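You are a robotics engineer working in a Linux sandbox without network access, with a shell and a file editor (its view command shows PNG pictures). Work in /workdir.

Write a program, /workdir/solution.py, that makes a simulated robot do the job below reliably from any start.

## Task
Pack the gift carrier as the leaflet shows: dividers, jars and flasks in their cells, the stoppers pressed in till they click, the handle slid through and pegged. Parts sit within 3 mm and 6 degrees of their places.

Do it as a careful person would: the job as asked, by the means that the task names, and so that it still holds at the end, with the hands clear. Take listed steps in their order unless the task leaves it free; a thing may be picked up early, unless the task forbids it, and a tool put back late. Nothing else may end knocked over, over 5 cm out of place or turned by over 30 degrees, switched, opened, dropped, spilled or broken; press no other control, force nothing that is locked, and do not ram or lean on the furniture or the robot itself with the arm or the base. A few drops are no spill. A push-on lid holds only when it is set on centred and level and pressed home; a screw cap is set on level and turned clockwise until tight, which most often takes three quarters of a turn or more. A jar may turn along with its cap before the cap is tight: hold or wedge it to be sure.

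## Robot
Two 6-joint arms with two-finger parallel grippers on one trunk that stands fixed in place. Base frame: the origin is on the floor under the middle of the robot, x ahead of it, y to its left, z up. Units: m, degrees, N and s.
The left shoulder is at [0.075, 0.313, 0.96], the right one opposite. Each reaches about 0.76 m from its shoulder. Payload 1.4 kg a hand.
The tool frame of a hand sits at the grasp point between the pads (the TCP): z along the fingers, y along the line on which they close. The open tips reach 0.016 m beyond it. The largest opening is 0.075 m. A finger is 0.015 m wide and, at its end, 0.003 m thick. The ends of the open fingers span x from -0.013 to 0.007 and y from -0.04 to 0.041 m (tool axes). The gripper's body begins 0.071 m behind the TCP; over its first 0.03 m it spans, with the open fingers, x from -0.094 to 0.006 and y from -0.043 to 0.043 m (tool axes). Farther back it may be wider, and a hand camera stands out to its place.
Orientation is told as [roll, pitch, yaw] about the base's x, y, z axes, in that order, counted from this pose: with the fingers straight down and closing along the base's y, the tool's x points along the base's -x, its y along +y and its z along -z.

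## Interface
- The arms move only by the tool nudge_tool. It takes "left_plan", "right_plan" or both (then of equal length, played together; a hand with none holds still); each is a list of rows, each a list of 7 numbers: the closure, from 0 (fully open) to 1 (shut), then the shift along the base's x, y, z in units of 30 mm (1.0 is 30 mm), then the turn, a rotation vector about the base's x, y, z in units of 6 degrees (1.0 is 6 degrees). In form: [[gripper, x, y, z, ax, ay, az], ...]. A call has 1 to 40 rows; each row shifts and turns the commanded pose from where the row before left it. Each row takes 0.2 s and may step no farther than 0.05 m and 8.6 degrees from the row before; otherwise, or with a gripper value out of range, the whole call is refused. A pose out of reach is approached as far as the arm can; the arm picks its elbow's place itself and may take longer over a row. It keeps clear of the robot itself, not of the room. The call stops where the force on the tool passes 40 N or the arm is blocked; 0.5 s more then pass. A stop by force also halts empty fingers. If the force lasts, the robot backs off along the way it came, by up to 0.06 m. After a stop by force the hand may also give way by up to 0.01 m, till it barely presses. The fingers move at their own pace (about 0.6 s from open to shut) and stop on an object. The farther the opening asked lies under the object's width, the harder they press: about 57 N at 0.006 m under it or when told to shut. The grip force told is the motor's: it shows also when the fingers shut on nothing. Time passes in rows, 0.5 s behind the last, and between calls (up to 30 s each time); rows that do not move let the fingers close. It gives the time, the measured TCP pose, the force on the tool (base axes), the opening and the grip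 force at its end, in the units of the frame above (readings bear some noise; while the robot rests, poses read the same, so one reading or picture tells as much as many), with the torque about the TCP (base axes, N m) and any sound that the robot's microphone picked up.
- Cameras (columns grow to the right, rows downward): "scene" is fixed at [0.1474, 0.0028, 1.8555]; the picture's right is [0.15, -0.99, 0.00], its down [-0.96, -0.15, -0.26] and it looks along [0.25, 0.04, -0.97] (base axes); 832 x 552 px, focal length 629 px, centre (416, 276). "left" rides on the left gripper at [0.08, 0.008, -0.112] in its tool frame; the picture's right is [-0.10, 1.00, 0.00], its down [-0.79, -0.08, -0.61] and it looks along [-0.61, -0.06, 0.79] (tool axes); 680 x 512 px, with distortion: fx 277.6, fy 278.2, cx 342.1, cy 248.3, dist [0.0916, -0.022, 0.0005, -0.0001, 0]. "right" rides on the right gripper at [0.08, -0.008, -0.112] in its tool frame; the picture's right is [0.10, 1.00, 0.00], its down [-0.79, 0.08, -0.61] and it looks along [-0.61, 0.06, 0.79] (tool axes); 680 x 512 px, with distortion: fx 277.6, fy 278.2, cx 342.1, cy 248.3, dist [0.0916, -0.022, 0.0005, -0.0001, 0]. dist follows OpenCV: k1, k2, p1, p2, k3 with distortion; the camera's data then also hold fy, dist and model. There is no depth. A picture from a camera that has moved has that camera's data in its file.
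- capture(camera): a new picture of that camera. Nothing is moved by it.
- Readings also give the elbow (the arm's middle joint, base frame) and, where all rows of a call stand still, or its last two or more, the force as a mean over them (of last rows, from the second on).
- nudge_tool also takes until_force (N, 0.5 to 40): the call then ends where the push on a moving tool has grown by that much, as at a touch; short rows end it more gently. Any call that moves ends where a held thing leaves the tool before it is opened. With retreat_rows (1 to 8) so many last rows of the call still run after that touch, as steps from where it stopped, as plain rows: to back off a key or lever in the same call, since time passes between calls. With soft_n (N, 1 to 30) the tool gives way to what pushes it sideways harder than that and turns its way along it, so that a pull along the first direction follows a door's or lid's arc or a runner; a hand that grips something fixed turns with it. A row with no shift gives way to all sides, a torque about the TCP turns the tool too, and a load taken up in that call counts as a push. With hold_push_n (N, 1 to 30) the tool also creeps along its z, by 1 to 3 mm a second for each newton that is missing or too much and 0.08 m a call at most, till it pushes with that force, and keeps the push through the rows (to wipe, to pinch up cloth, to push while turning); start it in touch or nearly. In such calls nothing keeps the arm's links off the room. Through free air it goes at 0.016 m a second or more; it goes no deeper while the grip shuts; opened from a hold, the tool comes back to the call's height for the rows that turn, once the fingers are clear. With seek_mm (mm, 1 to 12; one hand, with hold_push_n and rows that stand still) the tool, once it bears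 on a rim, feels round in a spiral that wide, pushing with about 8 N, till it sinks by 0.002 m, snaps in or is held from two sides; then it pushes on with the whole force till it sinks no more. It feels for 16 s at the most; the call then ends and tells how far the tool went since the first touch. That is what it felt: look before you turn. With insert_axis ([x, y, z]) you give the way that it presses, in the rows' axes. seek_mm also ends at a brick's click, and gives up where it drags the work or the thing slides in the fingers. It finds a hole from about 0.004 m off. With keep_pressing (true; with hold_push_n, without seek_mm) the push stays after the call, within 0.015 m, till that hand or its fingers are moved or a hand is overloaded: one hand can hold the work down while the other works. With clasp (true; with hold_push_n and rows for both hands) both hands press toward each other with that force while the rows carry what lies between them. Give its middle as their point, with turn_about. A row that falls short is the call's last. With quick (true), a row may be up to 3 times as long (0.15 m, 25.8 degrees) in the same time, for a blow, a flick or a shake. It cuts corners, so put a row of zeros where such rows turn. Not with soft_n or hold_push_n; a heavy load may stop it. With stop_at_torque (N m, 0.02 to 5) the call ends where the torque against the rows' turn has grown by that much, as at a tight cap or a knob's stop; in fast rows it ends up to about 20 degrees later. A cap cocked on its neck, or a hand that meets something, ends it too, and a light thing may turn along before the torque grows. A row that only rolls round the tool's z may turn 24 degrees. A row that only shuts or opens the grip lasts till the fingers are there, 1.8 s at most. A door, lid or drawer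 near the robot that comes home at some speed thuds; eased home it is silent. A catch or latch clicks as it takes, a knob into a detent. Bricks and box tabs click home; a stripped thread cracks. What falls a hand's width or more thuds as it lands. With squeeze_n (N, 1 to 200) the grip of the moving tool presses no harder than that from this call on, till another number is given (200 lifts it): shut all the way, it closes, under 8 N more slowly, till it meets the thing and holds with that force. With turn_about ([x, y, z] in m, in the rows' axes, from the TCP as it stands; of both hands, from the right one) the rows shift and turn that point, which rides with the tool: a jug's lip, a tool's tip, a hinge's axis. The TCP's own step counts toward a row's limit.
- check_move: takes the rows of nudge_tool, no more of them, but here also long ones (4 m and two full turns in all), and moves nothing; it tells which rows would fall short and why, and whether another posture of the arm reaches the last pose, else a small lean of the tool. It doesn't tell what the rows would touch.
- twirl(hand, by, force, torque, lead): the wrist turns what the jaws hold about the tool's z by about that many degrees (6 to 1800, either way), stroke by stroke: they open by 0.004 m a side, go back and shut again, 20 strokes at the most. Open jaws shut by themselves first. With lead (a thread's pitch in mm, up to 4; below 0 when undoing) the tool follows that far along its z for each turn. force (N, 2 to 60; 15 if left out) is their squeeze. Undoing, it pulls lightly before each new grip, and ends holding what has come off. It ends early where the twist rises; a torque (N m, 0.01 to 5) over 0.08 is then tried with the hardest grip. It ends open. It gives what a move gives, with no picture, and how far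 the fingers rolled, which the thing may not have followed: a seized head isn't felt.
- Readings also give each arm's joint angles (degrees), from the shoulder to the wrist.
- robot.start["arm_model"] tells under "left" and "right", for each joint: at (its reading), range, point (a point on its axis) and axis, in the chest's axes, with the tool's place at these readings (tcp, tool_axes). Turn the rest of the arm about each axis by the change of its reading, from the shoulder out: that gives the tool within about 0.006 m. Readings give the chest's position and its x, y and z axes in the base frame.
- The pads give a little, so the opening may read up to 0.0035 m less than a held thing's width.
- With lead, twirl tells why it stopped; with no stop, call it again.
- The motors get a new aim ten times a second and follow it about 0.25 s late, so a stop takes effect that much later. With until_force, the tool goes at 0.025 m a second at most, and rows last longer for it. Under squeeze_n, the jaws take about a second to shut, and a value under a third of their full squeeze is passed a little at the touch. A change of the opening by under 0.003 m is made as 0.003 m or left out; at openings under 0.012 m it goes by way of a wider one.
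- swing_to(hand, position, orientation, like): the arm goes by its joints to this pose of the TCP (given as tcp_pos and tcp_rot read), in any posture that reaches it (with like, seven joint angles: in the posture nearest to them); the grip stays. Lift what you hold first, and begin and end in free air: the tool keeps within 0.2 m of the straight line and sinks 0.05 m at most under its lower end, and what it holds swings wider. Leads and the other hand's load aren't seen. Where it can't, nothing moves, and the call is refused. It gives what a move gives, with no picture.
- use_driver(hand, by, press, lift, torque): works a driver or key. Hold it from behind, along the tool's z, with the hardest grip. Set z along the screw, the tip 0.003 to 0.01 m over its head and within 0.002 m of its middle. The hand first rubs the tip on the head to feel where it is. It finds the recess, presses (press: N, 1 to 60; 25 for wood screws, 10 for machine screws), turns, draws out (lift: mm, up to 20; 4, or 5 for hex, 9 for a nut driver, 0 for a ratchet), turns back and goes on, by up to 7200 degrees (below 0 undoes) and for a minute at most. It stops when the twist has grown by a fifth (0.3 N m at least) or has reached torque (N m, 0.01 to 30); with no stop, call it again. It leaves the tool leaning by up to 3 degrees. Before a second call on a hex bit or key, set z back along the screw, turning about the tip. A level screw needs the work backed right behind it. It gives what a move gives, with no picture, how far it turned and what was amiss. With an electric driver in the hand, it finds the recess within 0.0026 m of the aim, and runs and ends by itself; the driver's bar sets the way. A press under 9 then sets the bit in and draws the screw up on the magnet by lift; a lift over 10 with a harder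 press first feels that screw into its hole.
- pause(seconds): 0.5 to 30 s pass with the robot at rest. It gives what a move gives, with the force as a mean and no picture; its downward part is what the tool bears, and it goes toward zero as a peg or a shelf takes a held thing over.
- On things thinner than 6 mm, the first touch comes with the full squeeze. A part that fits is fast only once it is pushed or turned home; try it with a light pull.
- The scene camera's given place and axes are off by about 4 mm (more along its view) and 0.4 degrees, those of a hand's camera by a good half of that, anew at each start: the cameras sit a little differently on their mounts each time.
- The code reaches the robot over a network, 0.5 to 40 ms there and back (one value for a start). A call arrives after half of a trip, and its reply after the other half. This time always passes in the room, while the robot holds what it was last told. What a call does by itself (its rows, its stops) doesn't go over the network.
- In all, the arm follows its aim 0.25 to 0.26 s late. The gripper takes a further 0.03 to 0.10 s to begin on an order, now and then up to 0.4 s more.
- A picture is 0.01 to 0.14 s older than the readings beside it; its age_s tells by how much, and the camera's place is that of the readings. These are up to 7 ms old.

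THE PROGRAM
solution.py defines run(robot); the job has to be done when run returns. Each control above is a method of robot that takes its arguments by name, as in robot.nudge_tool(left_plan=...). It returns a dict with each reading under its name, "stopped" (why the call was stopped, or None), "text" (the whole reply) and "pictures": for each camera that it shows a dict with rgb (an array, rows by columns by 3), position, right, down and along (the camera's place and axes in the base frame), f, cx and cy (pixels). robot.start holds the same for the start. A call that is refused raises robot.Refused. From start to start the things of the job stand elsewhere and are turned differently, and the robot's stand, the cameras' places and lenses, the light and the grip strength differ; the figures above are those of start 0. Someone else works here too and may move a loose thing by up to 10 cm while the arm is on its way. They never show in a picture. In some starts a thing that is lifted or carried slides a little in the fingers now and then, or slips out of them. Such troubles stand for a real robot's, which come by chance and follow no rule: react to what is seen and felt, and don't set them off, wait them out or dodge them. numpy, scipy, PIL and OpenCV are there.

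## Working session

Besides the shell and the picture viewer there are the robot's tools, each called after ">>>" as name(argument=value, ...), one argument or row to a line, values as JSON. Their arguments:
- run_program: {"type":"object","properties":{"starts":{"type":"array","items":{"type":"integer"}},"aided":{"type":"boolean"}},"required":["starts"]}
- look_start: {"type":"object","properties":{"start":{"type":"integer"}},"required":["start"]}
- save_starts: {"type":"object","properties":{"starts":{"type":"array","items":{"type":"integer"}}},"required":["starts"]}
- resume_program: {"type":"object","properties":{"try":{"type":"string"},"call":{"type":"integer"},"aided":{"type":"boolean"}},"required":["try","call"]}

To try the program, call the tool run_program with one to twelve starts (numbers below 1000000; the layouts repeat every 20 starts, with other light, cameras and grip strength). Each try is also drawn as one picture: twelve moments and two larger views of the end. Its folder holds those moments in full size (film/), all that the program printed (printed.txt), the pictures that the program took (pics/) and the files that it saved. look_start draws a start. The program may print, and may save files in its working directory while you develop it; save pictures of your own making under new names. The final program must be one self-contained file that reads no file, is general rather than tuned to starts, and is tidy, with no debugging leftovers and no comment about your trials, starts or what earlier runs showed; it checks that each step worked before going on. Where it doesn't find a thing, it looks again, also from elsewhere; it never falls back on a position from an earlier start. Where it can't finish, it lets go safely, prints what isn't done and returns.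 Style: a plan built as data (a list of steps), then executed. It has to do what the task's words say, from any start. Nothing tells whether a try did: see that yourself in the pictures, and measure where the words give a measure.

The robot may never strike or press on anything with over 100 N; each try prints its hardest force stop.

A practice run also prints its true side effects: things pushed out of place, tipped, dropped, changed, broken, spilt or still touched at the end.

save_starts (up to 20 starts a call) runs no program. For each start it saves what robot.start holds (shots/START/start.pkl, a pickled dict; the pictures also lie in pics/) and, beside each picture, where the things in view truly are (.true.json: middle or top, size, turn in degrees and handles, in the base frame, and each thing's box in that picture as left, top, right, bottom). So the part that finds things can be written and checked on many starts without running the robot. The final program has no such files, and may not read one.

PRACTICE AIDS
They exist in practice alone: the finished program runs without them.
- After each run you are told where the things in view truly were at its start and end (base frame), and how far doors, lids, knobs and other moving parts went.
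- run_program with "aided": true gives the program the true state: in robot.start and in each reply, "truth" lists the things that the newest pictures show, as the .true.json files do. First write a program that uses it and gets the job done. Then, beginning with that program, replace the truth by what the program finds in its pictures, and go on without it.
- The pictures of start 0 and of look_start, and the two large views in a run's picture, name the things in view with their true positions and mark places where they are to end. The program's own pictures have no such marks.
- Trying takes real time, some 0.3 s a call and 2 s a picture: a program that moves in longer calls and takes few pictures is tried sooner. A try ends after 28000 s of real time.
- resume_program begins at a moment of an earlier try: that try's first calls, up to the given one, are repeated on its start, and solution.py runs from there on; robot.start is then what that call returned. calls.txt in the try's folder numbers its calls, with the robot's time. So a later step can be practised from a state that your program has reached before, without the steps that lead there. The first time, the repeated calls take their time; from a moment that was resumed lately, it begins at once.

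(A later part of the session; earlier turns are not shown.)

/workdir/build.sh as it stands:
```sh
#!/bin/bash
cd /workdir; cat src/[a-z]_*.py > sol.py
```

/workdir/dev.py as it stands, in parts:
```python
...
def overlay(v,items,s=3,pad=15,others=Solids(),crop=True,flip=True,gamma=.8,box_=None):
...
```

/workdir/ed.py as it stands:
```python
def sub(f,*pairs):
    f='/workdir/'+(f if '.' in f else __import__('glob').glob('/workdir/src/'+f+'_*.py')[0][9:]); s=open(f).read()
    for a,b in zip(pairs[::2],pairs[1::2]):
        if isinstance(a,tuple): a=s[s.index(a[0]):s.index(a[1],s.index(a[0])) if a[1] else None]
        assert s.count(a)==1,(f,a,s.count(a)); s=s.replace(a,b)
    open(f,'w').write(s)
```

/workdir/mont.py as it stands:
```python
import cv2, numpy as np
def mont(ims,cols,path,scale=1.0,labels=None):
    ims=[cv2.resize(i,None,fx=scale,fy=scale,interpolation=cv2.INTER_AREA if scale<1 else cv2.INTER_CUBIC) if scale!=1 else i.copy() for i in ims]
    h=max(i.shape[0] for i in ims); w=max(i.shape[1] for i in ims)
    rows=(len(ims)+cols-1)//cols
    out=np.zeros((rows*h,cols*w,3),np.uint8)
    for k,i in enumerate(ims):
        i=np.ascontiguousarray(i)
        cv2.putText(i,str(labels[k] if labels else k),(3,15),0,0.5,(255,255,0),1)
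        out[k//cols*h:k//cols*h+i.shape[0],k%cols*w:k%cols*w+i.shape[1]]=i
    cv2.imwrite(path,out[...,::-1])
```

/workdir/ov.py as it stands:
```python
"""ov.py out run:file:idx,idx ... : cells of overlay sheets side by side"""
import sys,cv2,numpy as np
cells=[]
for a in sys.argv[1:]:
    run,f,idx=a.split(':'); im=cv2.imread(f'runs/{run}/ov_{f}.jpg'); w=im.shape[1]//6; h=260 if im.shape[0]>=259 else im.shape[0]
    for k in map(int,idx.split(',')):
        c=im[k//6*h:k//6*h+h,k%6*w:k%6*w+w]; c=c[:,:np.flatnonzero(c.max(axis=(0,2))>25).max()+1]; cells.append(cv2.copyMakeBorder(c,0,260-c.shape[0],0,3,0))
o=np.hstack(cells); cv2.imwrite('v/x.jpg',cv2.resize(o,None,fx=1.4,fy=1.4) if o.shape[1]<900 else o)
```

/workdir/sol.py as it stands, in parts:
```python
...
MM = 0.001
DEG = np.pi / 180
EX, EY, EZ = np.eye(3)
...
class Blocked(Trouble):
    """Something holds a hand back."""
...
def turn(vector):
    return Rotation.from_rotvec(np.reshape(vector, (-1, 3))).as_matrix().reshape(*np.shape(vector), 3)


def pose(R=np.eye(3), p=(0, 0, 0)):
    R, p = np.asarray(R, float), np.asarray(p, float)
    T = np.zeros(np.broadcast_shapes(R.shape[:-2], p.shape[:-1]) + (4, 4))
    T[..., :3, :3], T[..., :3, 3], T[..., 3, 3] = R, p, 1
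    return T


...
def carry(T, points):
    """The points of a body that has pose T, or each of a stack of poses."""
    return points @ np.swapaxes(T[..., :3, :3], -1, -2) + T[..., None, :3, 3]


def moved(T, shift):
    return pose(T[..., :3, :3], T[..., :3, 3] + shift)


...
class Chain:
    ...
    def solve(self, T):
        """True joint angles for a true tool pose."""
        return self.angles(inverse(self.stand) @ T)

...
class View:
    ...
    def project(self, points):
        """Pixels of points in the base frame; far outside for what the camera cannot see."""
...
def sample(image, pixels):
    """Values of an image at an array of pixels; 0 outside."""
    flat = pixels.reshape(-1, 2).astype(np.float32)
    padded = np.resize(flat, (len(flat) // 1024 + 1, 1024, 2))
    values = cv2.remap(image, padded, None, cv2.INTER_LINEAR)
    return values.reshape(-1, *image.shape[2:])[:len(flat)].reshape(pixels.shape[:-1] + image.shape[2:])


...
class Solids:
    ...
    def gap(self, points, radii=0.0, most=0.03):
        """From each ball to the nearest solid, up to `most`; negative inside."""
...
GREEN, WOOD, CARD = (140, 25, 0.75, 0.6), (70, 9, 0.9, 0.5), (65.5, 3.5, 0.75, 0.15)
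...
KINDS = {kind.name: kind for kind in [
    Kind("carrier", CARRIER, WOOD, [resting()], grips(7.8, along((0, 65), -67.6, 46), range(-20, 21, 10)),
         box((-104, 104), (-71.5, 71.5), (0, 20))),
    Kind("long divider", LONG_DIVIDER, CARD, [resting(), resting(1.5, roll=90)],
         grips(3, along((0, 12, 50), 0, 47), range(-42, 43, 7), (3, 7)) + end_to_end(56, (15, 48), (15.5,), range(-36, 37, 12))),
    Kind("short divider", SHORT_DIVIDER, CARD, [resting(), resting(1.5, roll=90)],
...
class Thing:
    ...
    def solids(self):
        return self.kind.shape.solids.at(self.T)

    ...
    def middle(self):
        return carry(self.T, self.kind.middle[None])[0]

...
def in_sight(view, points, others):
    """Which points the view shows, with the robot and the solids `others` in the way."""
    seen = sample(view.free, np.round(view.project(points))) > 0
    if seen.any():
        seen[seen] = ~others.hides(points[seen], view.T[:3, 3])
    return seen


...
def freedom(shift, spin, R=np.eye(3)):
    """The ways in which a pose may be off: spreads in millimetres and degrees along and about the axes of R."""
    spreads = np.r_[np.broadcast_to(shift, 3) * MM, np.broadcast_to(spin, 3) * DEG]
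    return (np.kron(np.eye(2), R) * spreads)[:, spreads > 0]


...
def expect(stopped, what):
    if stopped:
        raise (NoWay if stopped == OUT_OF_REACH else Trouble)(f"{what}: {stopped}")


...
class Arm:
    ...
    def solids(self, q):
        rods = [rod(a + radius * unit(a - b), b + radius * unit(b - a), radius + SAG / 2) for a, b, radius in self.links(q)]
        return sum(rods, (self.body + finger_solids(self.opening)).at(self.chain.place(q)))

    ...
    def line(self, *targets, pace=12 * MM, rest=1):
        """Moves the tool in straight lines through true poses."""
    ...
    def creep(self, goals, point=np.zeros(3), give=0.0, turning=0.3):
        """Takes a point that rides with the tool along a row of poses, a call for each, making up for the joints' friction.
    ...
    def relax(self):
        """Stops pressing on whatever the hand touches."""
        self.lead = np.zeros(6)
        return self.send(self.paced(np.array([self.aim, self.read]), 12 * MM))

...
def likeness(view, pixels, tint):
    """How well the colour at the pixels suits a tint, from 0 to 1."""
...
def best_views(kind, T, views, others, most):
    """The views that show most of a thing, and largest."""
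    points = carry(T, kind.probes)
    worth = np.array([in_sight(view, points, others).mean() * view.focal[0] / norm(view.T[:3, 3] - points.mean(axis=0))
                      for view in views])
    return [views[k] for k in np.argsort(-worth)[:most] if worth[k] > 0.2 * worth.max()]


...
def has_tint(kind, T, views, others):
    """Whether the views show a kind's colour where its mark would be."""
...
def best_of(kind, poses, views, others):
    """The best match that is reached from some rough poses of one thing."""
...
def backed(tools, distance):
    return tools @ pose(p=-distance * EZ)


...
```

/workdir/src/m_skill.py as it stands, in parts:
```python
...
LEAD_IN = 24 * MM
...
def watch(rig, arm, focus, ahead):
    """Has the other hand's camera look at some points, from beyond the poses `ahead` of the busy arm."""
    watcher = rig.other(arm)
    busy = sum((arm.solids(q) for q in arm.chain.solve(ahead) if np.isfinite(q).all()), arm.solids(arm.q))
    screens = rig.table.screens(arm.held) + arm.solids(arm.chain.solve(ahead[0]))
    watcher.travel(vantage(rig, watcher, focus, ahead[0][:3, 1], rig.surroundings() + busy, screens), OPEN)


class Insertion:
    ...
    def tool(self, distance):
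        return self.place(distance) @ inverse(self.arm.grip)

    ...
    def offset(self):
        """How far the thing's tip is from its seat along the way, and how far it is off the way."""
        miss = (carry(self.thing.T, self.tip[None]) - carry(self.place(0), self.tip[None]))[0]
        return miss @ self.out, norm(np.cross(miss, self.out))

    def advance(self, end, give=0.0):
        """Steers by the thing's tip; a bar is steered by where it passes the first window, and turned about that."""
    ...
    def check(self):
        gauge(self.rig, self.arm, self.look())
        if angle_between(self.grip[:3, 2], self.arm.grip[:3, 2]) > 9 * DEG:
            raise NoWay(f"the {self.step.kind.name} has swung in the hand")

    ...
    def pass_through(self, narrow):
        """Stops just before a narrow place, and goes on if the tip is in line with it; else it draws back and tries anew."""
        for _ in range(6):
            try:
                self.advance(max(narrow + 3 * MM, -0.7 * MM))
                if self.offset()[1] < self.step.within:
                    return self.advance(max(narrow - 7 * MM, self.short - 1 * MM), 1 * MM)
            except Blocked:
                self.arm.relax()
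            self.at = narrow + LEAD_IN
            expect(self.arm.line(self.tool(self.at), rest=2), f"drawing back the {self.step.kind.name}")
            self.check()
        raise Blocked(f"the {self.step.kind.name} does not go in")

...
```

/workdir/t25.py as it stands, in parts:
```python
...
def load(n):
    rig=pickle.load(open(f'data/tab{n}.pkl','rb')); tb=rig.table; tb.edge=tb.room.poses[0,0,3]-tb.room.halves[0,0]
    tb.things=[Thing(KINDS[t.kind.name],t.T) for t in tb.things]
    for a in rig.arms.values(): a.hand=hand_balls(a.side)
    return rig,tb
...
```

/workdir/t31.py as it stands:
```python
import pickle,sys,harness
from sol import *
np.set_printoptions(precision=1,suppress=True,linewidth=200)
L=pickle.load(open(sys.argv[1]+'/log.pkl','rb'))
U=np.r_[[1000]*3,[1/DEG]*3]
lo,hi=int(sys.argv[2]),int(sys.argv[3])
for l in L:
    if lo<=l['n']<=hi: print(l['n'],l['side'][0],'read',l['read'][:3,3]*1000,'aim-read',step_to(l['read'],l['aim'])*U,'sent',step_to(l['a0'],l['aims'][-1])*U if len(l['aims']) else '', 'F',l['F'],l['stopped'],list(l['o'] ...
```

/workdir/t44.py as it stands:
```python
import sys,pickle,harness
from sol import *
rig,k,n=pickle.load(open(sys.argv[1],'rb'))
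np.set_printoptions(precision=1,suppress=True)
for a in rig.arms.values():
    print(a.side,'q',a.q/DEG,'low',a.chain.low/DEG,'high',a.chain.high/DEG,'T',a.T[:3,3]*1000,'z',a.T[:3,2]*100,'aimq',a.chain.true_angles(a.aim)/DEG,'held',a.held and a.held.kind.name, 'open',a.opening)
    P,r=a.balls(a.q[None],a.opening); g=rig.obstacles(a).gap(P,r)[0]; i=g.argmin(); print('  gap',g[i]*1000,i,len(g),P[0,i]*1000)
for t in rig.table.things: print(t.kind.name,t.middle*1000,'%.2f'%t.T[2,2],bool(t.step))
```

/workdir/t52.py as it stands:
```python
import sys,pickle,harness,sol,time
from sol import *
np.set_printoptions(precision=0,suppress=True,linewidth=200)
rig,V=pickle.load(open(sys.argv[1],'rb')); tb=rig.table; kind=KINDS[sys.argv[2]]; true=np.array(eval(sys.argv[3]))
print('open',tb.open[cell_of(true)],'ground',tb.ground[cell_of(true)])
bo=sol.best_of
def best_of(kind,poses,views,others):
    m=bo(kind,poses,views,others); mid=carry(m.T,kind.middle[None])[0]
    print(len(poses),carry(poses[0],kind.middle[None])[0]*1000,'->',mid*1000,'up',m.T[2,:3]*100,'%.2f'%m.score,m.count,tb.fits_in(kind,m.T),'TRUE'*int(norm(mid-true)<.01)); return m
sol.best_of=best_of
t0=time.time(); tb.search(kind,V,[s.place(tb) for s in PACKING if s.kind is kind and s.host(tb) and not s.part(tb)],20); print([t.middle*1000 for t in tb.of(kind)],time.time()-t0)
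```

```bash
cd /workdir && python t31.py runs/035_start48 742 768 | cut -c1-170; python t44.py runs/035_start48/tr751.pkl | head -5; awk '$1>=835 && $1<=860' runs/035_start42/dev.txt | cut -c1-250
```

```text
742 r read [ 389.5 -255.2  915.9] aim-read [-0.3  5.9  3.5  0.7 -0.9 -0.1] sent [ 0.7 14.8  0.2  0.1  0.2  0. ] F [-1.3, -0.3, -1.9] None []
743 r read [ 390.3 -239.1  915.3] aim-read [-0.8  4.5  4.2  0.8 -1.2 -0.2] sent [ 0.3 14.7  0.1  0.2  0.  -0.1] F [3.6, -1.8, -0.3] None []
744 r read [ 390.4 -225.2  915.9] aim-read [-0.8  4.5  3.8  0.8 -1.1 -0.2] sent [ 0.1 13.9  0.2  0.2 -0.1 -0.1] F [4.7, -2.0, 0.3] None []
745 r read [ 391.1 -212.4  915.6] aim-read [-1.   5.7  4.2  0.7 -1.1 -0. ] sent [ 0.4 14.1  0.1  0.2 -0.1 -0. ] F [-1.2, -1.0, 0.4] None []
746 r read [ 391.3 -195.6  916.3] aim-read [-0.9  3.8  4.   0.7 -1.1 -0.1] sent [ 0.3 14.8  0.5  0.1 -0.   0.1] F [4.8, -1.2, -0.3] None []
747 r read [ 392.  -183.2  916.9] aim-read [-1.1  4.   3.6  0.5 -1.1  0.1] sent [ 0.5 12.6  0.3  0.1 -0.   0. ] F [2.6, -0.6, -1.3] None []
748 r read [ 390.9 -175.5  916.6] aim-read [ 0.1  6.3  4.1  0.8 -1.7  0.9] sent [ 0.2 10.   0.1 -0.  -0.   0.1] F [2.4, -4.8, 0.6] None []
749 r read [ 391.  -170.4  916.8] aim-read [ 0.8  9.4  3.9  1.5 -1.8  1.3] sent [ 0.8  8.2  0.1  0.1 -0.3  0.5] F [-1.7, -7.8, 4.6] None []
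750 r read [ 390.6 -167.6  916.6] aim-read [ 1.9 12.7  4.1  2.1 -2.1  1.5] sent [ 0.7  6.1 -0.   0.4 -0.2  0.4] F [-4.9, -12.0, 5.1] None []
751 r read [ 390.3 -164.5  916.1] aim-read [ 3.1 16.4  4.7  3.2 -2.5  1.8] sent [ 0.9  6.8  0.1  0.5 -0.3  0.3] F [-6.0, -16.3, 9.7] None []
752 l read [ 261.2  473.4 1030.5] aim-read [-4.7 -1.7  3.4 -0.   1.2 -0.8] sent [-116.9  514.   102.7   60.8   18.5  -23.1] F [1.1, -0.3, -2.6] None []
753 r read [ 394.3 -156.3  915.2] aim-read [-0.9  8.2  5.6  2.2 -1.2  1. ] sent  F [-0.2, -0.9, 0.3] None []
754 r read [ 395.1 -158.4  913.3] aim-read [-0.8  2.1  1.9 -0.3 -0.5  0.3] sent [ 0.9 -8.2 -5.6 -2.2  1.2 -1. ] F [-4.9, 1.1, -0.1] None []
755 r read [ 392.3 -363.4  910.3] aim-read [-3.5  1.7  2.4 -0.1 -0.4  0.7] sent [  -5.5 -205.4   -2.5   -0.8    1.2   -1.2] F [-4.1, 4.0, -0.6] None []
756 r read [ 387.4 -361.3  911.2] aim-read [-3.5  2.7  3.3 -0.2 -0.6  0.7] sent [-4.9  3.1  1.8  0.  -0.1  0.9] F [4.7, -1.9, -1.2] None []
757 l read [357.9 -35.8 934.6] aim-read [-0.5 -0.8  3.5 -0.8  0.3  0.5] sent [ 100.9 -508.4  -95.8  -64.3   -3.6   48.6] F [-0.4, -0.5, 2.3] None []
761 r read [ 389.4 -351.1  911.5] aim-read [-2.8  2.2  2.3 -0.4 -0.  -0.1] sent [ 2.8  9.6 -0.7 -1.2  1.3  0.5] F [-0.5, -0.2, -1.5] None []
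762 r read [ 388.4 -345.7  912.5] aim-read [-3.2  2.   2.2 -0.5 -0.3 -0.1] sent [-1.4  5.3  0.9 -0.1 -0.  -0. ] F [4.7, -2.3, -1.1] None []
763 r read [ 385.5 -340.7  912.8] aim-read [-1.   1.5  2.2 -0.6 -1.  -0.1] sent [-0.7  4.5  0.3 -0.1 -0.1 -0. ] F [4.4, -3.7, -0.2] None []
764 r read [ 385.4 -337.2  912.8] aim-read [ 0.3  2.1  2.3 -0.5 -1.  -0. ] sent [ 1.2  4.1  0.1 -0.1 -0.3 -0. ] F [4.7, -3.0, -1.8] None []
765 r read [ 386.6 -335.3  912.7] aim-read [ 0.2  2.4  2.8 -0.5 -1.2  0. ] sent [ 1.1  2.2  0.4 -0.  -0.2  0. ] F [4.3, -3.0, 0.6] None []
766 r read [ 386.6 -332.5  912.9] aim-read [ 0.6  4.   2.6 -0.3 -0.9 -0.2] sent [ 0.4  4.4  0.   0.  -0.   0. ] F [4.3, -8.4, 1.0] None []
767 r read [ 388.5 -331.4  912.2] aim-read [-0.8  7.9  3.8  0.9 -0.1 -0.5] sent [ 0.6  5.   0.4  0.  -0.2 -0.1] F [3.6, -8.8, 1.3] None []
768 r read [ 389.3 -318.8  910.9] aim-read [-1.2 12.9  6.8  2.9 -0.3 -0.8] sent [ 0.3 17.6  1.7  0.7  0.3 -0.2] F [3.4, -9.9, 0.6] None []
left q [-39.6 -76.5 122.6 -21.   -8.5 -77.4] low [-173.  -178.     8.   -74.2  -88.  -118. ] high [148.   28.  161.2 101.8  88.  118. ] T [368.5 -34.6 934. ] z [ 62.1 -66.7 -41.1] aimq [-40.2 -77.  122.5 -21.8 -11.3 -78.2] held None open 0.0747
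  gap -3.428271 45 177 [384.4  62.9 921.5]
right q [  4.7 -75.9  96.6  67.5  19.6  99.5] low [-148.  -178.     8.   -74.2  -88.  -118. ] high [173.   28.  161.2 101.8  88.  118. ] T [ 383.9 -166.4  914.8] z [  0.2  33.7 -94.2] aimq [  6.2 -76.2  97.4  64.2  22.4  99.5] held handle open 0.0133
  gap 30.0 0 177 [ 391.8 -167.2  899.6]
carrier [393.6  25.5 846.6] 1.00 False
 836    creep r 2.1/2 0.8/0 0.8/0 0.6/0 0.5/0 0.3/0 0.5/0 lead 0.2 2.3 -1.0 F 0.2 -0.9 2.0
 837    opening 13.5 55.1
 844    fit carrier rls 0.81 n928 d -0.3 0.9 0.1 -0.0 -0.0 0.2 
 844    fit handle rls 0.84 n471 d 1.2 1.6 1.6 -0.5 -1.4 -0.4 err 0.4 0.2 0.1 tilt 1/0
 852    creep r 2.5/2 1.5/1 2.1/1 1.5/0 2.6g0 1.6g3 7.5g5 15.8g12 lead -2.0 10.4 7.0 F 3.5 -9.4 0.6
 852 TROUBLE Blocked the right hand is held up creep<advance
 856 NOT done 12 t 1169 real 1193 
 856 STEP 12 the handle at 0 mm fro
```

```bash
cd /workdir && awk '$1>=856 && $1<=890' runs/035_start42/dev.txt | cut -c1-250; python t31.py runs/035_start42 838 852 | cut -c1-170; python t44.py runs/035_start42/tr852.pkl | head -5;  python ov.py 035_start42:12_825:0,1,2,3,4,5 2>&1 | tail -1; ls runs/035_start42/ov_12*
```

```text
 856 NOT done 12 t 1169 real 1193 
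 856 STEP 12 the handle at 0 mm fro
 861    fit carrier rls 0.78 n966 d -0.7 9.2 0.3 0.0 -0.0 -0.2 
 861    fit handle rls 0.84 n395 d -0.8 -0.2 8.5 3.7 -0.6 0.4 err 1.1 -0.5 -0.1 tilt 3/3
 883    creep r 3.2/0 1.1/1 0.8/1 1.4/0 0.3g1 0.9g1 0.5g0 1.2g0 1.2g1 1.2g0 1.2g1 1.0g-0 0.7g-0 0.8g0 0.9g-0 0.9g0 0.5g-0 0.8g0 0.1g-0 0.7g2 0.6g1 1.1g-0 lead -0.9 3.9 1.9 F -5.8 -2.0 -0.7
 887    fit carrier rls 0.67 n694 d 0.5 0.8 0.0 0.0 0.0 0.1 
 887    fit handle rls 0.83 n286 d 0.2 -0.2 -0.5 0.3 1.2 -0.2 err 1.1 -0.9 -0.2 tilt 1/2
838 r read [ 390.7 -398.9  787.7] aim-read [-0.7  0.9  0.  -0.  -0.1 -0. ] sent [-0.2 -2.5  0.5 -0.1  0.5  0.9] F [-4.7, 2.0, 2.1] None []
839 r read [ 392.  -399.6  824.5] aim-read [-1.7  2.   3.7  0.   0.1 -0.1] sent [ 0.3  0.4 40.5 -0.1 -0.  -0.1] F [0.7, -0.8, -3.5] None []
840 r read [ 379.9 -377.9  909.4] aim-read [-2.9  1.5  3.9 -0.2 -0.1  0.2] sent [-13.3  21.2  85.1  -0.2  -0.2   7.7] F [1.1, -0.6, -2.4] None []
841 l read [ 208.1 -114.1 1064.1] aim-read [-0.1 -3.8  4.1 -0.5 -0.4  0.7] sent [ -65.4 -588.8   32.6  -28.8   -2.7   27.9] F [-2.5, 4.6, -3.5] None []
845 r read [ 379.7 -370.1  910.2] aim-read [-3.1  2.1  0.9  0.1  0.5 -0.4] sent [-0.4  8.4 -2.2  0.5  1.4  0.7] F [-4.2, 3.0, -1.2] None []
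846 r read [ 378.2 -365.3  909.9] aim-read [-3.   2.3  2.   0.1  0.2 -0.6] sent [-1.4  5.   0.8  0.   0.1 -0.1] F [4.5, -3.2, -0.9] None []
847 r read [ 376.8 -360.8  910.5] aim-read [-1.9  2.4  2.2  0.  -0.1 -0.8] sent [-0.4  4.6  0.8  0.  -0.  -0.1] F [4.5, -3.8, -0.4] None []
848 r read [ 377.4 -356.1  911. ] aim-read [-2.   2.1  2.   0.1 -0.2 -1. ] sent [ 0.5  4.4  0.3 -0.  -0.1 -0.2] F [4.2, -2.1, -0.4] None []
849 r read [ 376.4 -353.9  911.7] aim-read [-0.9  1.9  1.5  0.2 -0.4 -1.2] sent [ 0.1  2.   0.1  0.  -0.1 -0.2] F [4.4, -2.4, -0.1] None []
850 r read [ 377.6 -352.3  911.2] aim-read [-1.1  4.4  1.8  0.3 -0.  -1.3] sent [ 0.9  4.1 -0.1  0.  -0.  -0. ] F [4.1, -6.3, 1.1] None []
851 r read [ 378.6 -351.5  909.4] aim-read [-2.9  8.7  3.5  1.5  0.4 -1.7] sent [-0.8  5.1 -0.2  0.1 -0.  -0.3] F [4.0, -8.6, 1.3] None []
852 r read [ 376.9 -341.5  907.1] aim-read [-2.7 16.2  7.1  4.   0.6 -1.8] sent [-1.4 17.6  1.4  0.6  0.1 -0.4] F [3.5, -9.4, 0.6] None []
left q [-67.9 -75.3  60.8  79.5   9.2 -95.7] low [-173.  -178.     8.   -74.2  -88.  -118. ] high [148.   28.  161.2 101.8  88.  118. ] T [ 205.9 -109.5 1060.1] z [ 31.8 -32.7 -89. ] aimq [-68.3 -74.9  59.7  79.9   9.9 -96.7] held None open 0.075
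  gap 30.0 0 177 [ 198.8  -80.4 1031.2]
right q [-19.3 -69.3  86.4  79.1   9.9  67.8] low [-148.  -178.     8.   -74.2  -88.  -118. ] high [173.   28.  161.2 101.8  88.  118. ] T [ 375.4 -340.8  909.1] z [ -2.7  19.7 -98. ] aimq [-18.7 -70.1  87.1  80.6  13.7  69.8] held handle open 0.0135
  gap 30.0 0 177 [ 383.4 -343.1  894.2]
carrier [367.    6.6 846.7] 1.00 False
AttributeError: 'NoneType' object has no attribute 'shape'
runs/035_start42/ov_12_824.jpg
runs/035_start42/ov_12_856.jpg
```

```bash
cd /workdir && python - <<'E'
from ed import sub
sub('m',('''        for _ in range(6):
            try:
                self.advance(max(narrow + 3 * MM, -0.7 * MM))''','''        raise Blocked(f"the {self.step.kind.name} does not go in")'''),
'''        bar = self.thing.shape is HANDLE
        for _ in range(6):
            try:
                self.advance(max(narrow + 3 * MM, -0.7 * MM))
                if bar:
                    self.check()
                if self.offset()[1] < self.step.within:
                    self.advance(max(narrow - 7 * MM, self.short - 1 * MM), 1 * MM)
                    if self.offset()[0] < max(narrow - 3 * MM, self.short + 5 * MM):
                        return
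                    self.arm.relax()
            except Blocked:
                self.arm.relax()
            self.at = narrow + LEAD_IN
            expect(self.arm.line(self.tool(self.at), rest=2), f"drawing back the {self.step.kind.name}")
            if not bar:
                self.check()
''',
'''    screens = rig.table.screens(arm.held) + arm.solids(arm.chain.solve(ahead[0]))
''','''    busy = sum((arm.held.kind.shape.solids.at(tool @ arm.grip) for tool in ahead[:-1]), busy)
    screens = rig.table.screens(arm.held) + arm.solids(arm.chain.solve(ahead[0]))
''')
E
grep -n "def pass_through" -A26 src/m_skill.py | tail -8; awk '$1>=428 && $1<=445 || $1>=494 && $1<=600' runs/035_start52/dev.txt | grep -v "fit \(carrier\|handle\|peg\|.* jar\)" | cut -c1-220;  awk '$1>=165 && $1<=215' runs/035_start42/dev.txt | cut -c1-250
```

```text
214-        raise Blocked(f"the {self.step.kind.name} does not go in")
215-
216-    def lower(self):
217-        """Sets the thing down; a vessel is raised and set down anew till it lands in the middle of its cell."""
218-        for left in range(6, 0, -1):
219-            along, aside = self.offset()
220-            if abs(along - self.short) > 1.3 * MM:
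221-                self.advance(self.short - 0.7 * MM, 1 * MM)
 428    send l -> None ['heard: snap'] F -2.1 2.2 24.3
 429    press -0.0,0.2/-1/-8N -1.1,-0.2/-1/-8N -1.9,0.8/-2/-16N -1.5,0.6/-3/-19N -3.6,3.8/-3/-18N 0.2,-0.1/-5/-24N F -1.7 1.8 0.9
 432    fit flask lr 0.70 n461 d 0.2 -0.1 -0.1 -0.2 -0.3 0.0 err -0.8 0.5 -0.0 tilt 1/0
 433 done 7 t 610 real 624 mine 0.5 1.3 -0.0 | true 1.0 1.5 0.1 tilt 0
 433 STEP 8 the stopper at -65 mm 
 433  pick stopper left at 301.0 112.6 773.7 up -1.00 grip 8.1 0.0 12.3 lean 133 tilt 48 cost 3.5 play 7.5
 437    fit stopper ll 0.64 n189 d 0.5 -0.3 0.7 -0.3 0.0 -0.0 err 0.3 1.7 0.7 tilt 179/180
 444    creep l 2.9/0 2.4/1 0.7/-0 0.5/-0 0.9/-0 0.8/0 0.9/2 lead 3.2 -0.3 -0.2 F -3.7 10.0 16.2
 444 TROUBLE Blocked the left hand is held up creep<pick<take<fetch
 496    fit stopper lsllllll 0.75 n742 d -1.1 0.5 -0.9 0.2 0.0 0.0 err -0.3 1.4 -0.2 tilt 179/180
 496 done -2 t 734 real 726 
 496 STEP 8 the stopper at -65 mm 
 496  pick stopper left at 300.4 112.8 773.6 up -1.00 grip -2.9 0.0 9.4 lean -168 tilt 12 cost 2.0 play 7.5
 500    fit stopper ll 0.65 n175 d -0.3 -1.4 0.3 0.1 -0.9 0.0 err -0.6 0.0 0.1 tilt 179/180
 507    creep l 1.5/2 1.5/1 1.0/1 0.5/-0 0.9/-0 0.5/0 0.2/0 lead 0.2 -1.6 -1.1 F 1.2 1.5 5.0
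 508    opening 23.4 55.0
 512    fit stopper l 0.63 n61 d -0.8 0.2 -0.2 0.0 -0.5 -0.1 err 0.9 3.1 -1.9 tilt 90/91
 517    creep l 0.9/-2 1.2/-2 1.0/-1 0.9/1 0.2g0 lead 1.2 0.3 1.7 F -1.2 -0.9 4.7
 522    fit stopper ll 0.00 n0 d 0.0 0.0 0.0 0.0 0.0 0.0 err 1.3 2.6 -0.5 tilt 90/90
 522 TROUBLE Lost the stopper is not where it was best_fit<locate<put_down<fetch
 523 NOT done 8 t 784 real 772 
 523 STEP -2 finding the parts
 572    fit stopper llllllrl 0.74 n560 d -0.8 0.4 0.3 0.0 -1.3 -0.6 err 0.2 3.2 -0.1 tilt 89/90
 572 done -2 t 881 real 859 
 572 STEP 8 the stopper at -65 mm 
 572  pick stopper left at 362.2 552.4 772.6 up 0.02 grip -10.6 0.0 24.9 lean -70 tilt 22 cost 1.2 play 7.5
 576    fit stopper ll 0.72 n166 d -2.0 -0.4 -0.1 -0.0 0.3 1.7 err -1.8 2.7 -0.2 tilt 89/90
 583    creep l 1.7/3 0.7/2 0.4/1 0.7/0 0.4/0 1.0/-1 0.1/-1 lead 0.2 0.0 -2.6 F -5.1 -2.6 1.0
 584    opening 23.7 55.7
 590    fit flask lr 0.56 n202 d -0.3 -0.9 -0.1 -0.1 -0.1 -0.0 err 0.5 -0.0 -0.5 tilt 0/0
 590    fit stopper lr 0.70 n94 d -0.7 0.1 0.4 -0.0 2.0 -0.0 err 0.6 0.1 -0.1 tilt 3/2
 170    fit carrier rl 0.62 n914 d 0.9 -1.4 -0.1 -0.0 -0.0 -0.2 
 170    fit short divider rl 0.86 n165 d 0.5 2.2 -0.3 3.7 0.4 -0.0 err 0.4 2.1 0.6 tilt 4/1
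 182    creep r 1.8/1 2.5/1 0.7/2 0.7/1 0.2g-0 0.6g-0 0.7g0 0.1/-1 0.5g-0 1.3g2 1.1g5 3.2g10 lead 2.9 0.9 -9.8 F 1.8 0.6 25.7
 182 TROUBLE Blocked the right hand is held up creep<advance<lower
 186 NOT done 2 t 307 real 323 
 186 STEP 2 the short divider at 3
 190    fit carrier rl 0.69 n689 d -1.0 1.0 -0.2 -0.0 0.0 0.2 
 190    fit short divider rl 0.82 n175 d -2.4 -0.0 0.5 0.0 1.1 -0.1 err -1.1 1.5 0.4 tilt 1/3
 194    creep r 2.5/-0 0.8/0 1.0/2 1.7/-2 lead 1.9 0.8 0.8 F 6.4 4.9 -0.7
 197    fit carrier rl 0.73 n687 d 0.8 -0.3 0.2 -0.0 -0.0 -0.1 
 197    fit short divider rl 0.79 n174 d 0.2 -0.0 0.2 0.0 0.0 -0.0 err -0.9 1.5 0.1 tilt 0/4
 214    creep r 0.1/-0 1.6/1 0.5/-1 0.3/-0 0.7g-0 0.4g1 0.2g2 0.4/1 0.7g1 0.5g2 0.8g1 1.5g-1 1.2g2 1.1g3 1.2g2 2.0g2 2.1g2 lead 2.5 -0.5 -7.7 F -1.1 -1.0 13.0
```

```bash
cd /workdir && ls runs/035_start42/ov_2_*; python ov.py 035_start42:2_152:0,1,2,3 035_start42:2_186:0,1,2,3 2>&1 | tail -1; cat ov.py; cat src/f_fit.py
```

```text
runs/035_start42/ov_2_152.jpg
runs/035_start42/ov_2_186.jpg
"""ov.py out run:file:idx,idx ... : cells of overlay sheets side by side"""
import sys,cv2,numpy as np
cells=[]
for a in sys.argv[1:]:
    run,f,idx=a.split(':'); im=cv2.imread(f'runs/{run}/ov_{f}.jpg'); w=im.shape[1]//6; h=260 if im.shape[0]>=259 else im.shape[0]
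    for k in map(int,idx.split(',')):
        c=im[k//6*h:k//6*h+h,k%6*w:k%6*w+w]; c=c[:,:np.flatnonzero(c.max(axis=(0,2))>25).max()+1]; cells.append(cv2.copyMakeBorder(c,0,260-c.shape[0],0,3,0))
o=np.hstack(cells); cv2.imwrite('v/x.jpg',cv2.resize(o,None,fx=1.4,fy=1.4) if o.shape[1]<900 else o)
# ---------------------------------------------------------------- matching outlines

def lab_image(view):
    if "lab" not in view.cache:
        smooth = cv2.GaussianBlur(view.rgb.astype(np.float32) / 255, (0, 0), 0.6)
        view.cache["lab"] = cv2.cvtColor(smooth, cv2.COLOR_RGB2Lab)
    return view.cache["lab"]


def in_sight(view, points, others):
    """Which points the view shows, with the robot and the solids `others` in the way."""
    seen = sample(view.free, np.round(view.project(points))) > 0
    if seen.any():
        seen[seen] = ~others.hides(points[seen], view.T[:3, 3])
    return seen


def edge_peaks(view, pixels, normals, reach):
    """The five strongest edges across each outline point: their offsets in pixels and strengths from 0 to 1."""
    offsets = np.arange(-reach - 1.5, reach + 1.6, 0.5)
    line = pixels[:, None] + normals[:, None] * offsets[:, None]
    aside = (normals[:, ::-1] * [-1.3, 1.3])[:, None]
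    profile = sum(sample(lab_image(view), line + k * aside) for k in (-1, 0, 1)) / 3
    slope = norm(profile[:, 2:] - profile[:, :-2])
    before, middle, after = slope[:, :-2], slope[:, 1:-1], slope[:, 2:]
    peak = (middle > before) & (middle >= after) & (sample(view.free, np.round(line[:, 2:-2])) > 0)
    where = offsets[2:-2] + 0.25 * (before - after) / np.minimum(before - 2 * middle + after, -1e-6) * peak
    strength = peak * middle ** 2 / (middle ** 2 + 2.5 ** 2)
    best = np.argsort(-strength, axis=1)[:, :5]
    return np.take_along_axis(where, best, 1).T, np.take_along_axis(strength, best, 1).T


def outline_terms(shape, T, view, others, reach):
    """How each seen outline point moves across its edge with the pose, and the edges found near it."""
    points, tangents, seen = shape.outline(carry(inverse(T), view.T[None, :3, 3])[0])
    points, tangents = carry(T, points[seen]), tangents[seen] @ T[:3, :3].T
    seen = in_sight(view, points, others + shape.opaque.at(T))
    seen &= np.abs(dot(unit(points - view.T[:3, 3]), tangents)) < 0.97
    points, tangents = points[seen], tangents[seen]
    if not len(points):
        return np.zeros((6, 0)), np.zeros((5, 0)), np.zeros((5, 0))
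    pixels = view.project(points)
    normals = unit(view.project(points + 1e-4 * tangents) - pixels)[:, ::-1] * [-1, 1]
    by_shift = np.stack([dot((view.project(points + 1e-5 * axis) - pixels), normals) for axis in np.eye(3)], 1) / 1e-5
    motion = np.c_[by_shift, np.cross(points - T[:3, 3], by_shift)]
    return motion.T, *edge_peaks(view, pixels, normals, reach)


class Match:
    """A pose, the share of its outline that lies on edges, the count of outline points and the pose's covariance."""

    def __init__(self, T, score=0.0, count=0, covariance=np.eye(6)):
        self.T, self.score, self.count, self.covariance = T, score, count, covariance


def freedom(shift, spin, R=np.eye(3)):
    """The ways in which a pose may be off: spreads in millimetres and degrees along and about the axes of R."""
    spreads = np.r_[np.broadcast_to(shift, 3) * MM, np.broadcast_to(spin, 3) * DEG]
    return (np.kron(np.eye(2), R) * spreads)[:, spreads > 0]


def fit(shape, T, views, ways, others=Solids(), reaches=(8, 3), seeds=400):
    """The pose near T at which the shape's outline lies best on the edges in the views."""
    start, total = T, np.zeros(ways.shape[1])
    draw = np.random.default_rng(0)
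    for round_, reach in enumerate(reaches):
        terms = [outline_terms(shape, T, view, others, reach) for view in views]
        count = sum(motion.shape[1] for motion, _, _ in terms)
        if count < 8:
            return Match(start)
        motion, where, strength = (np.hstack(part) for part in zip(*terms))
        motion, where, strength = ways.T @ motion, where[:, None], strength[:, None]
        share = min(1, 200 / count)

        def agreement(changes, blur):
            miss = where - changes @ motion
            return miss, strength * np.exp(-0.5 * (miss / blur) ** 2)

        changes = np.zeros((1, len(total)))
        if reach > 3:
            grid = np.arange(-2 * reach, 2 * reach + 1) / 2
            table = (strength * np.exp(-0.5 * ((where - grid[:, None]) / 1.3) ** 2)).max(axis=0)
            table[[0, -1]] = table.mean()
            drawn = draw.normal(size=(seeds, len(total))) * draw.uniform(0.2, 1.3, (seeds, 1)) / (1 + 2 * round_)
            cells = np.clip(2 * (drawn @ motion + reach) + 0.5, 0, len(grid) - 1).astype(int)
            changes = np.r_[changes, drawn[np.argsort(-table[cells, np.arange(count)].sum(axis=1))[:5]]]
        for blur in (2.0, 1.5, 1.2, 1.0, 1.0) if reach > 3 else (1.2, 1.0, 0.8, 0.8, 0.8):
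            miss, weights = agreement(changes, blur)
            pull = np.sum(weights ** 2 * miss, axis=0) / (np.sum(weights ** 2, axis=0) + 1e-12)
            weighted = motion * (share / blur ** 2 * weights.max(axis=0))[:, None]
            H = weighted @ motion.T + np.eye(len(total))
            changes = changes + np.linalg.solve(H, weighted @ pull[..., None] - (total + changes)[..., None])[..., 0]
        scores = agreement(changes, 1.0)[1].max(axis=0).mean(axis=-1)
        best = np.argmax(share * count * scores - 0.5 * dot(total + changes, total + changes))
        total = total + changes[best]
        T = stepped(start, ways @ total)
    return Match(T, scores[best], count, ways @ np.linalg.inv(H[best]) @ ways.T)
```

View /workdir/v/x.jpg

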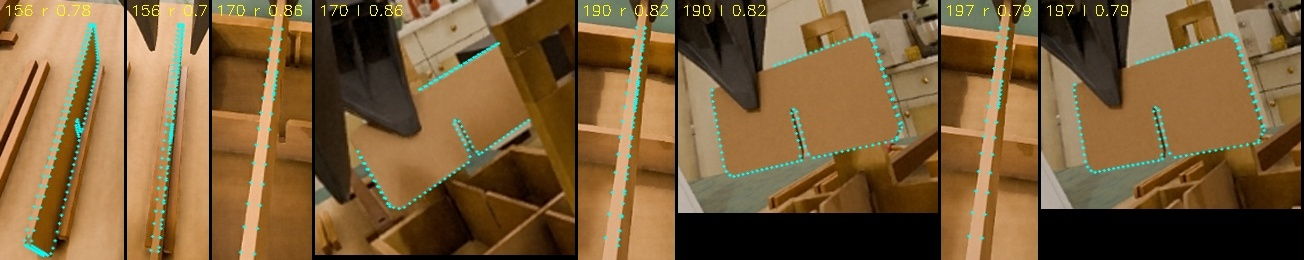

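```bash
cd /workdir && grep -h "fit short divider \(rl\|lr\)" runs/02[89]*/dev.txt runs/03*/dev.txt | awk '{print $9,$10,$11,"|",$12,$13,$14,"|",$16,$17,$18,$20}' | awk '{ if ($5>1.2||$5<-1.2) print }' | head -30; grep -h "fit short divider \(rl\|lr\)" runs/02[89]*/dev.txt runs/03*/dev.txt | wc -l;  grep -h "TROUBLE" runs/02[89]*/dev.txt runs/03*/dev.txt | grep -c "lower"; grep "^ *[0-9]* \(done\|NOT done\) [012] " runs/02[89]*/dev.txt runs/03*/dev.txt | grep -c "NOT"
```

```text
-1.0 1.3 0.7 | 2.0 0.2 0.0 | -1.4 0.6 0.2 2/0
-1.6 2.1 -0.8 | 1.6 -0.3 0.3 | -1.2 1.0 -1.5 2/1
-1.1 2.2 0.1 | 3.6 -0.0 0.1 | -1.2 1.2 0.4 4/0
0.4 1.1 0.5 | 1.5 0.9 -0.0 | -0.3 0.5 -0.3 2/0
-0.5 0.9 0.9 | 1.7 0.2 0.2 | -0.3 0.0 0.3 2/0
-0.4 0.9 1.2 | 1.7 -0.0 0.2 | -2.0 0.2 0.6 2/0
-1.4 2.5 0.3 | 2.0 0.0 0.1 | -1.1 0.3 -0.4 2/0
-1.1 1.4 1.4 | 1.9 0.6 0.1 | -1.6 0.5 0.7 2/0
-1.4 1.9 2.6 | 2.1 0.2 -0.1 | -1.1 1.1 2.1 2/0
-0.8 2.6 0.1 | 2.3 -0.0 -0.2 | -2.2 0.3 -0.3 2/0
-0.3 0.8 1.0 | 2.2 -0.7 -0.0 | 0.0 1.1 0.4 2/0
0.5 2.2 -0.3 | 3.7 0.4 -0.0 | 0.4 2.1 0.6 4/1
-0.1 1.5 1.0 | 2.6 0.1 -0.2 | -0.3 1.0 0.4 3/0
-1.3 2.0 0.8 | 2.1 0.5 0.0 | -0.3 1.2 0.2 2/0
-1.0 1.7 0.7 | 2.9 0.6 0.1 | -0.1 1.1 0.0 3/0
-0.1 1.5 0.9 | 2.0 0.2 0.1 | -0.2 1.5 0.2 2/0
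1.5 1.1 -0.1 | 1.5 0.1 -0.0 | 0.5 1.1 -0.3 2/0
-0.3 1.9 0.2 | 2.8 0.4 0.0 | 0.4 1.1 -0.4 3/0
0.9 0.6 0.5 | 2.3 -0.4 0.0 | 0.6 1.3 -0.0 2/0
-1.2 2.0 -0.3 | 2.6 0.6 0.0 | -0.9 1.2 -0.9 3/0
122
4
12
```

```bash
cd /workdir && python - <<'E'
from ed import sub
sub('l','''    ways = freedom((1.5, 0.7, 1.5), (1, 2, 1), tool[:3, :3])''','''    ways = freedom((1.5, 0.7, 1.5), (0.25 if thing.kind.tint is CARD else 1, 2, 1), tool[:3, :3])''')
sub('m','''    arm.creep([backed(thing.T @ on_thing, distance * MM) for distance in [43, 33, 24, 16, 9, 4, 0] + [-3] * int(edgewise)])
''','''    arm.creep([backed(thing.T @ on_thing, distance * MM) for distance in (43, 33, 24, 16, 9, 4)])
    try:
        arm.creep([backed(thing.T @ on_thing, distance * MM) for distance in (0, -3)[:1 + edgewise]])
    except Blocked:
        arm.relax()
''')
E
./build.sh; python -c "import sol"
```

```text
(no output)
```

>>> resume_program(
  try="035_start51",
  call=752,
  aided=true,
)

```text
start 51: the program ran to its end; ended at 1921 s after 414 calls; force stops 0; side effects: none; picture: runs/036_start51/film.png
truly, at the start (base frame, m): gift carrier middle [0.432, -0.081, 0.846], turned -100.0 degrees; long card divider middle [0.558, -0.368, 0.798], turned -92.0 degrees; carrier handle middle [0.408, -0.363, 0.787], turned -92.0 degrees; small ajvar jar middle [0.414, 0.127, 0.818], turned -93.0 degrees; brandy flask middle [0.523, 0.297, 0.827], turned -93.0 degrees; small plum butter jar middle [0.44, 0.344, 0.818], turned -27.0 degrees; brandy flask middle [0.511, 0.193, 0.827], turned 62.0 degrees; small apricot jar middle [0.419, 0.214, 0.818], turned -93.0 degrees; brandy flask middle [0.499, 0.091, 0.827], turned 52.0 degrees; short card divider middle [0.508,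 -0.367, 0.798], turned -92.0 degrees; handle peg middle [0.331, -0.452, 0.777], turned -55.0 degrees; short card divider middle [0.46, -0.365, 0.798], turned -92.0 degrees; handle peg middle [0.369, -0.49, 0.777], turned -15.0 degrees; flask stopper middle [0.306, 0.314, 0.783], turned -101.0 degrees; flask stopper middle [0.334, 0.219, 0.784], turned -93.0 degrees; flask stopper middle [0.329, 0.131, 0.784], turned -93.0 degrees
truly, at the end (base frame, m): gift carrier middle [0.379, -0.061, 0.846], turned -90.0 degrees; long card divider middle [0.379, -0.061, 0.794], turned -90.0 degrees; carrier handle middle [0.408, -0.363, 0.787], turned -92.0 degrees; small ajvar jar middle [0.344, 0.003, 0.814], turned 153.0 degrees; brandy flask middle [0.411, 0.003, 0.823], turned -170.0 degrees; small plum butter jar middle [0.347, -0.062, 0.814], turned -74.0 degrees; brandy flask middle [0.413, -0.061, 0.823], turned 32.0 degrees; small apricot jar middle [0.56, -0.002, 0.788], turned -125.0 degrees; brandy flask middle [0.412, -0.125, 0.823], turned 34.0 degrees; short card divider middle [0.379, -0.093, 0.794], turned 0.0 degrees; handle peg middle [0.33, -0.45, 0.777], turned -55.0 degrees; short card divider middle [0.379, -0.029, 0.794], turned 0.0 degrees; handle peg middle [0.369, -0.49, 0.777], turned -15.0 degrees; flask stopper middle [0.412, -0.125, 0.883], turned -59.0 degrees; flask stopper middle [0.411, 0.003, 0.883], turned -78.0 degrees; flask stopper middle [0.413, -0.061, 0.883], turned -114.0 degrees
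11@801 no apricot jar is in sight next_part
11@850 no apricot jar is in sight next_part
11@899 no apricot jar is in sight next_part
11@948 no apricot jar is in sight next_part
11@997 no apricot jar is in sight next_part
11@1046 no apricot jar is in sight next_part
3@1101 refit mine 2.2 1.3 -0.3 | true 1.9 1.5 -0.0 tilt 0
9@1129 refit mine 3.4 0.7 1.6 | true 0.9 0.5 0.5 tilt 0
undone [11, 12, 13, 14] calls 1166 real 749
```

```bash
cd /workdir && OMP_NUM_THREADS=1 python t52.py runs/036_start51/tour801.pkl "apricot jar" "[0.56,-0.002,0.788]" 2>&1 | grep "TRUE\|^\["; cat > t56.py <<'E'
import sys,pickle,harness,sol
from sol import *
from dev import overlay,mont
np.set_printoptions(precision=1,suppress=True,linewidth=200)
rig,V=pickle.load(open('runs/036_start51/tour801.pkl','rb')); tb=rig.table; kind=KINDS['apricot jar']
for yaw in (-125,55):
    T=pose(turn(EZ*yaw*DEG))@pose(turn(EY*90*DEG)); T=moved(T,np.array([.56,-.002,.788])-carry(T,kind.middle[None])[0])
    m=best_of(kind,[T],V,tb.screens()); print(yaw,m.score,m.count,carry(m.T,kind.middle[None])*1000,m.T[:3,2]*100,has_tint(kind,m.T,V,tb.screens()))
    print(' gaps',np.percentile(tb.solids().gap(carry(m.T,kind.core)),25),np.percentile(tb.fittings.gap(carry(m.T,kind.patch)),25),carry(m.T,kind.skin)[:,2].min())
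    if m.score>.3:
        vs=best_views(kind,m.T,V,tb.screens(),10); mont([overlay(v,[(kind.shape,m.T)],others=tb.screens(),pad=25,box_=200) for v in vs],6,'v/x.jpg')
E
OMP_NUM_THREADS=1 python t56.py
```

```text
13 [606.  -3. 808.] -> [552.  -1. 787.] up [-100.    1.    3.] 0.00 0 True TRUE
13 [522.  21. 808.] -> [556.  -4. 787.] up [-100.   -0.    2.] 0.00 0 True TRUE
13 [594. -24. 808.] -> [553.  -1. 786.] up [-100.    0.    7.] 0.00 0 True TRUE
13 [546.  27. 808.] -> [555.  -4. 787.] up [-100.    2.   -4.] 0.00 0 True TRUE
[] 12.611097812652588
-125 0.0 0 [[565.    3.3 788.1]] [-49.8 -86.2   9.2] False
 gaps 0.03 0.03 0.7558878340892556
55 0.0 0 [[557.5 -13.6 788.2]] [41.3 91.1  2.1] False
 gaps 0.03 0.03 0.7592742136686841
```

```bash
cd /workdir && cat >> t56.py <<'E'
T=pose(turn(EZ*-125*DEG))@pose(turn(EY*90*DEG)); T=moved(T,np.array([.56,-.002,.788])-carry(T,kind.middle[None])[0])
vs=best_views(kind,T,V,tb.screens(),10); mont([overlay(v,[(kind.shape,T)],others=tb.screens(),pad=25,box_=200) for v in vs],5,'v/x.jpg')
P=carry(T,kind.patch)
for v in vs:
    px=v.project(P[in_sight(v,P,tb.screens())]); l=likeness(v,px,kind.tint); t=sample(v.cache['tones'],np.round(px)); print(v.name,len(px),l.mean().round(2) if len(px) else '',np.percentile(t[:,0],[20,50,80]) if len(px) else '',np.percentile(t[:,1],[20,50,80])*100 if len(px) else '')
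E
OMP_NUM_THREADS=1 python t56.py | tail -10
```

```text
right 72 0.0 [111.1 116.6 122.8] [49.8 54.8 59.2]
right 72 0.0 [123.6 131.9 135.1] [48.8 54.7 60.7]
left 9 0.0 [ 91.6 107.8 111.8] [31.9 34.6 56.9]
right 72 0.0 [ 79.7  98.  116.3] [37.3 47.9 89.5]
left 72 0.0 [127.3 136.5 140.9] [50.2 58.4 67. ]
right 72 0.0 [ 95.6 117.5 131. ] [48.4 57.5 64.3]
right 72 0.0 [ 77.4  94.7 110.3] [37.  47.4 89.6]
left 72 0.0 [129.2 140.4 145.6] [58.7 68.5 70.8]
right 72 0.0 [75.  81.5 96. ] [34.2 59.  95.6]
scene 72 0.0 [ 96.1 107.4 119.9] [42.  48.  55.5]
```

View /workdir/v/x.jpg

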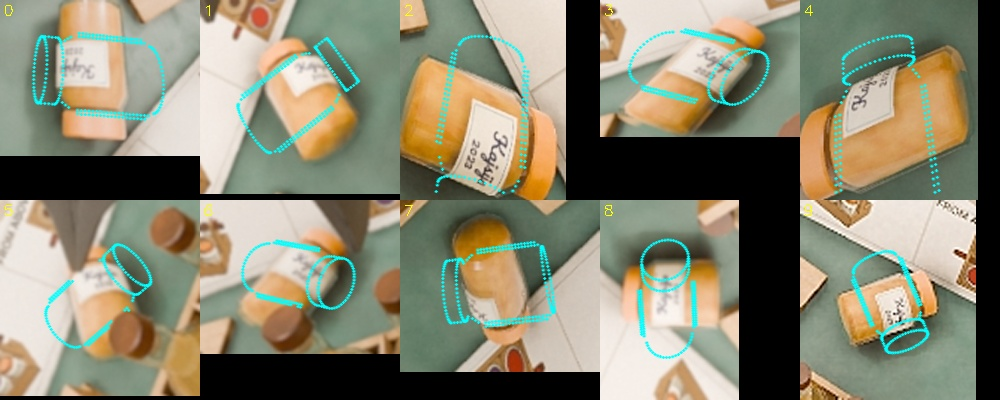

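```bash
cd /workdir && cat > t56.py <<'E'
import sys,pickle,harness,sol
from sol import *
from dev import overlay,mont
np.set_printoptions(precision=1,suppress=True,linewidth=200)
ht=sol.has_tint; sol.has_tint=lambda *a:True
for n in (801,850):
  rig,V=pickle.load(open('runs/036_start51/tour%d.pkl'%n,'rb')); tb=rig.table; kind=KINDS['apricot jar']
  best=[]
  for yaw in range(-80,0,15):
    T=pose(turn(EZ*yaw*DEG))@pose(turn(EY*90*DEG)); T=moved(T,np.array([.56,-.002,.788])-carry(T,kind.middle[None])[0])
    best.append(best_of(kind,[T],V,tb.screens()))
  m=max(best,key=lambda m:m.score); T=m.T; print(m.score,m.count,carry(m.T,kind.middle[None])*1000,m.T[:3,2]*100,ht(kind,m.T,V,tb.screens()))
  vs=best_views(kind,T,V,tb.screens(),10)
  P=carry(T,kind.patch)
  for v in vs:
    px=v.project(P[in_sight(v,P,tb.screens())])
    if len(px): l=likeness(v,px,kind.tint); t=sample(v.cache['tones'],np.round(px)); print(v.name,len(px),l.mean().round(2),np.percentile(t[:,0],[20,50,80]),np.percentile(t[:,1],[20,50,80])*100)
E
OMP_NUM_THREADS=1 python t56.py
```

```text
0.5641903199483856 1767 [[552.3  -1.  786.9]] [ 81.6 -57.7   4.1] False
left 72 0.09 [61.9 64.1 68.5] [71.2 93.6 98. ]
left 72 0.05 [62.3 64.  68.2] [64.7 80.2 92.5]
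right 72 0.58 [55.  56.6 59.3] [104.3 110.2 111.8]
right 72 0.22 [59.4 63.4 67.7] [ 88.4 100.7 107.6]
right 72 0.24 [59.1 63.6 65.3] [ 77.   88.6 105.4]
left 72 0.04 [63.8 67.4 73.4] [ 87.8  95.1 102.8]
left 72 0.07 [61.3 65.4 72.6] [ 85.1  97.7 110.7]
right 72 0.41 [56.5 59.3 64.4] [ 87.4 102.9 109.1]
scene 72 0.29 [53.9 56.5 58.2] [ 88.1 101.3 112. ]
left 37 0.05 [64.6 66.4 69.1] [87.8 97.4 99.5]
0.5708581988491261 1750 [[553.6  -1.6 785.4]] [ 81.2 -58.2   4.1] False
left 72 0.03 [63.3 64.6 69.2] [62.  78.2 92.9]
left 72 0.09 [61.5 63.  67. ] [75.4 92.2 95.8]
right 72 0.23 [59.4 64.4 68.6] [ 91.9 105.6 113.2]
right 72 0.59 [55.7 56.6 59.8] [102.7 111.6 113.2]
right 72 0.09 [62.8 64.5 66.1] [ 80.1  90.2 105. ]
left 72 0.07 [62.6 66.  73.7] [ 87.2  97.6 106.8]
scene 72 0.31 [53.2 56.3 58.8] [ 93.3 102.6 112.3]
left 72 0.04 [65.1 67.  70.8] [ 91.3  98.6 103.3]
left 54 0.03 [62.9 68.  73.1] [85.8 94.7 99.8]
```

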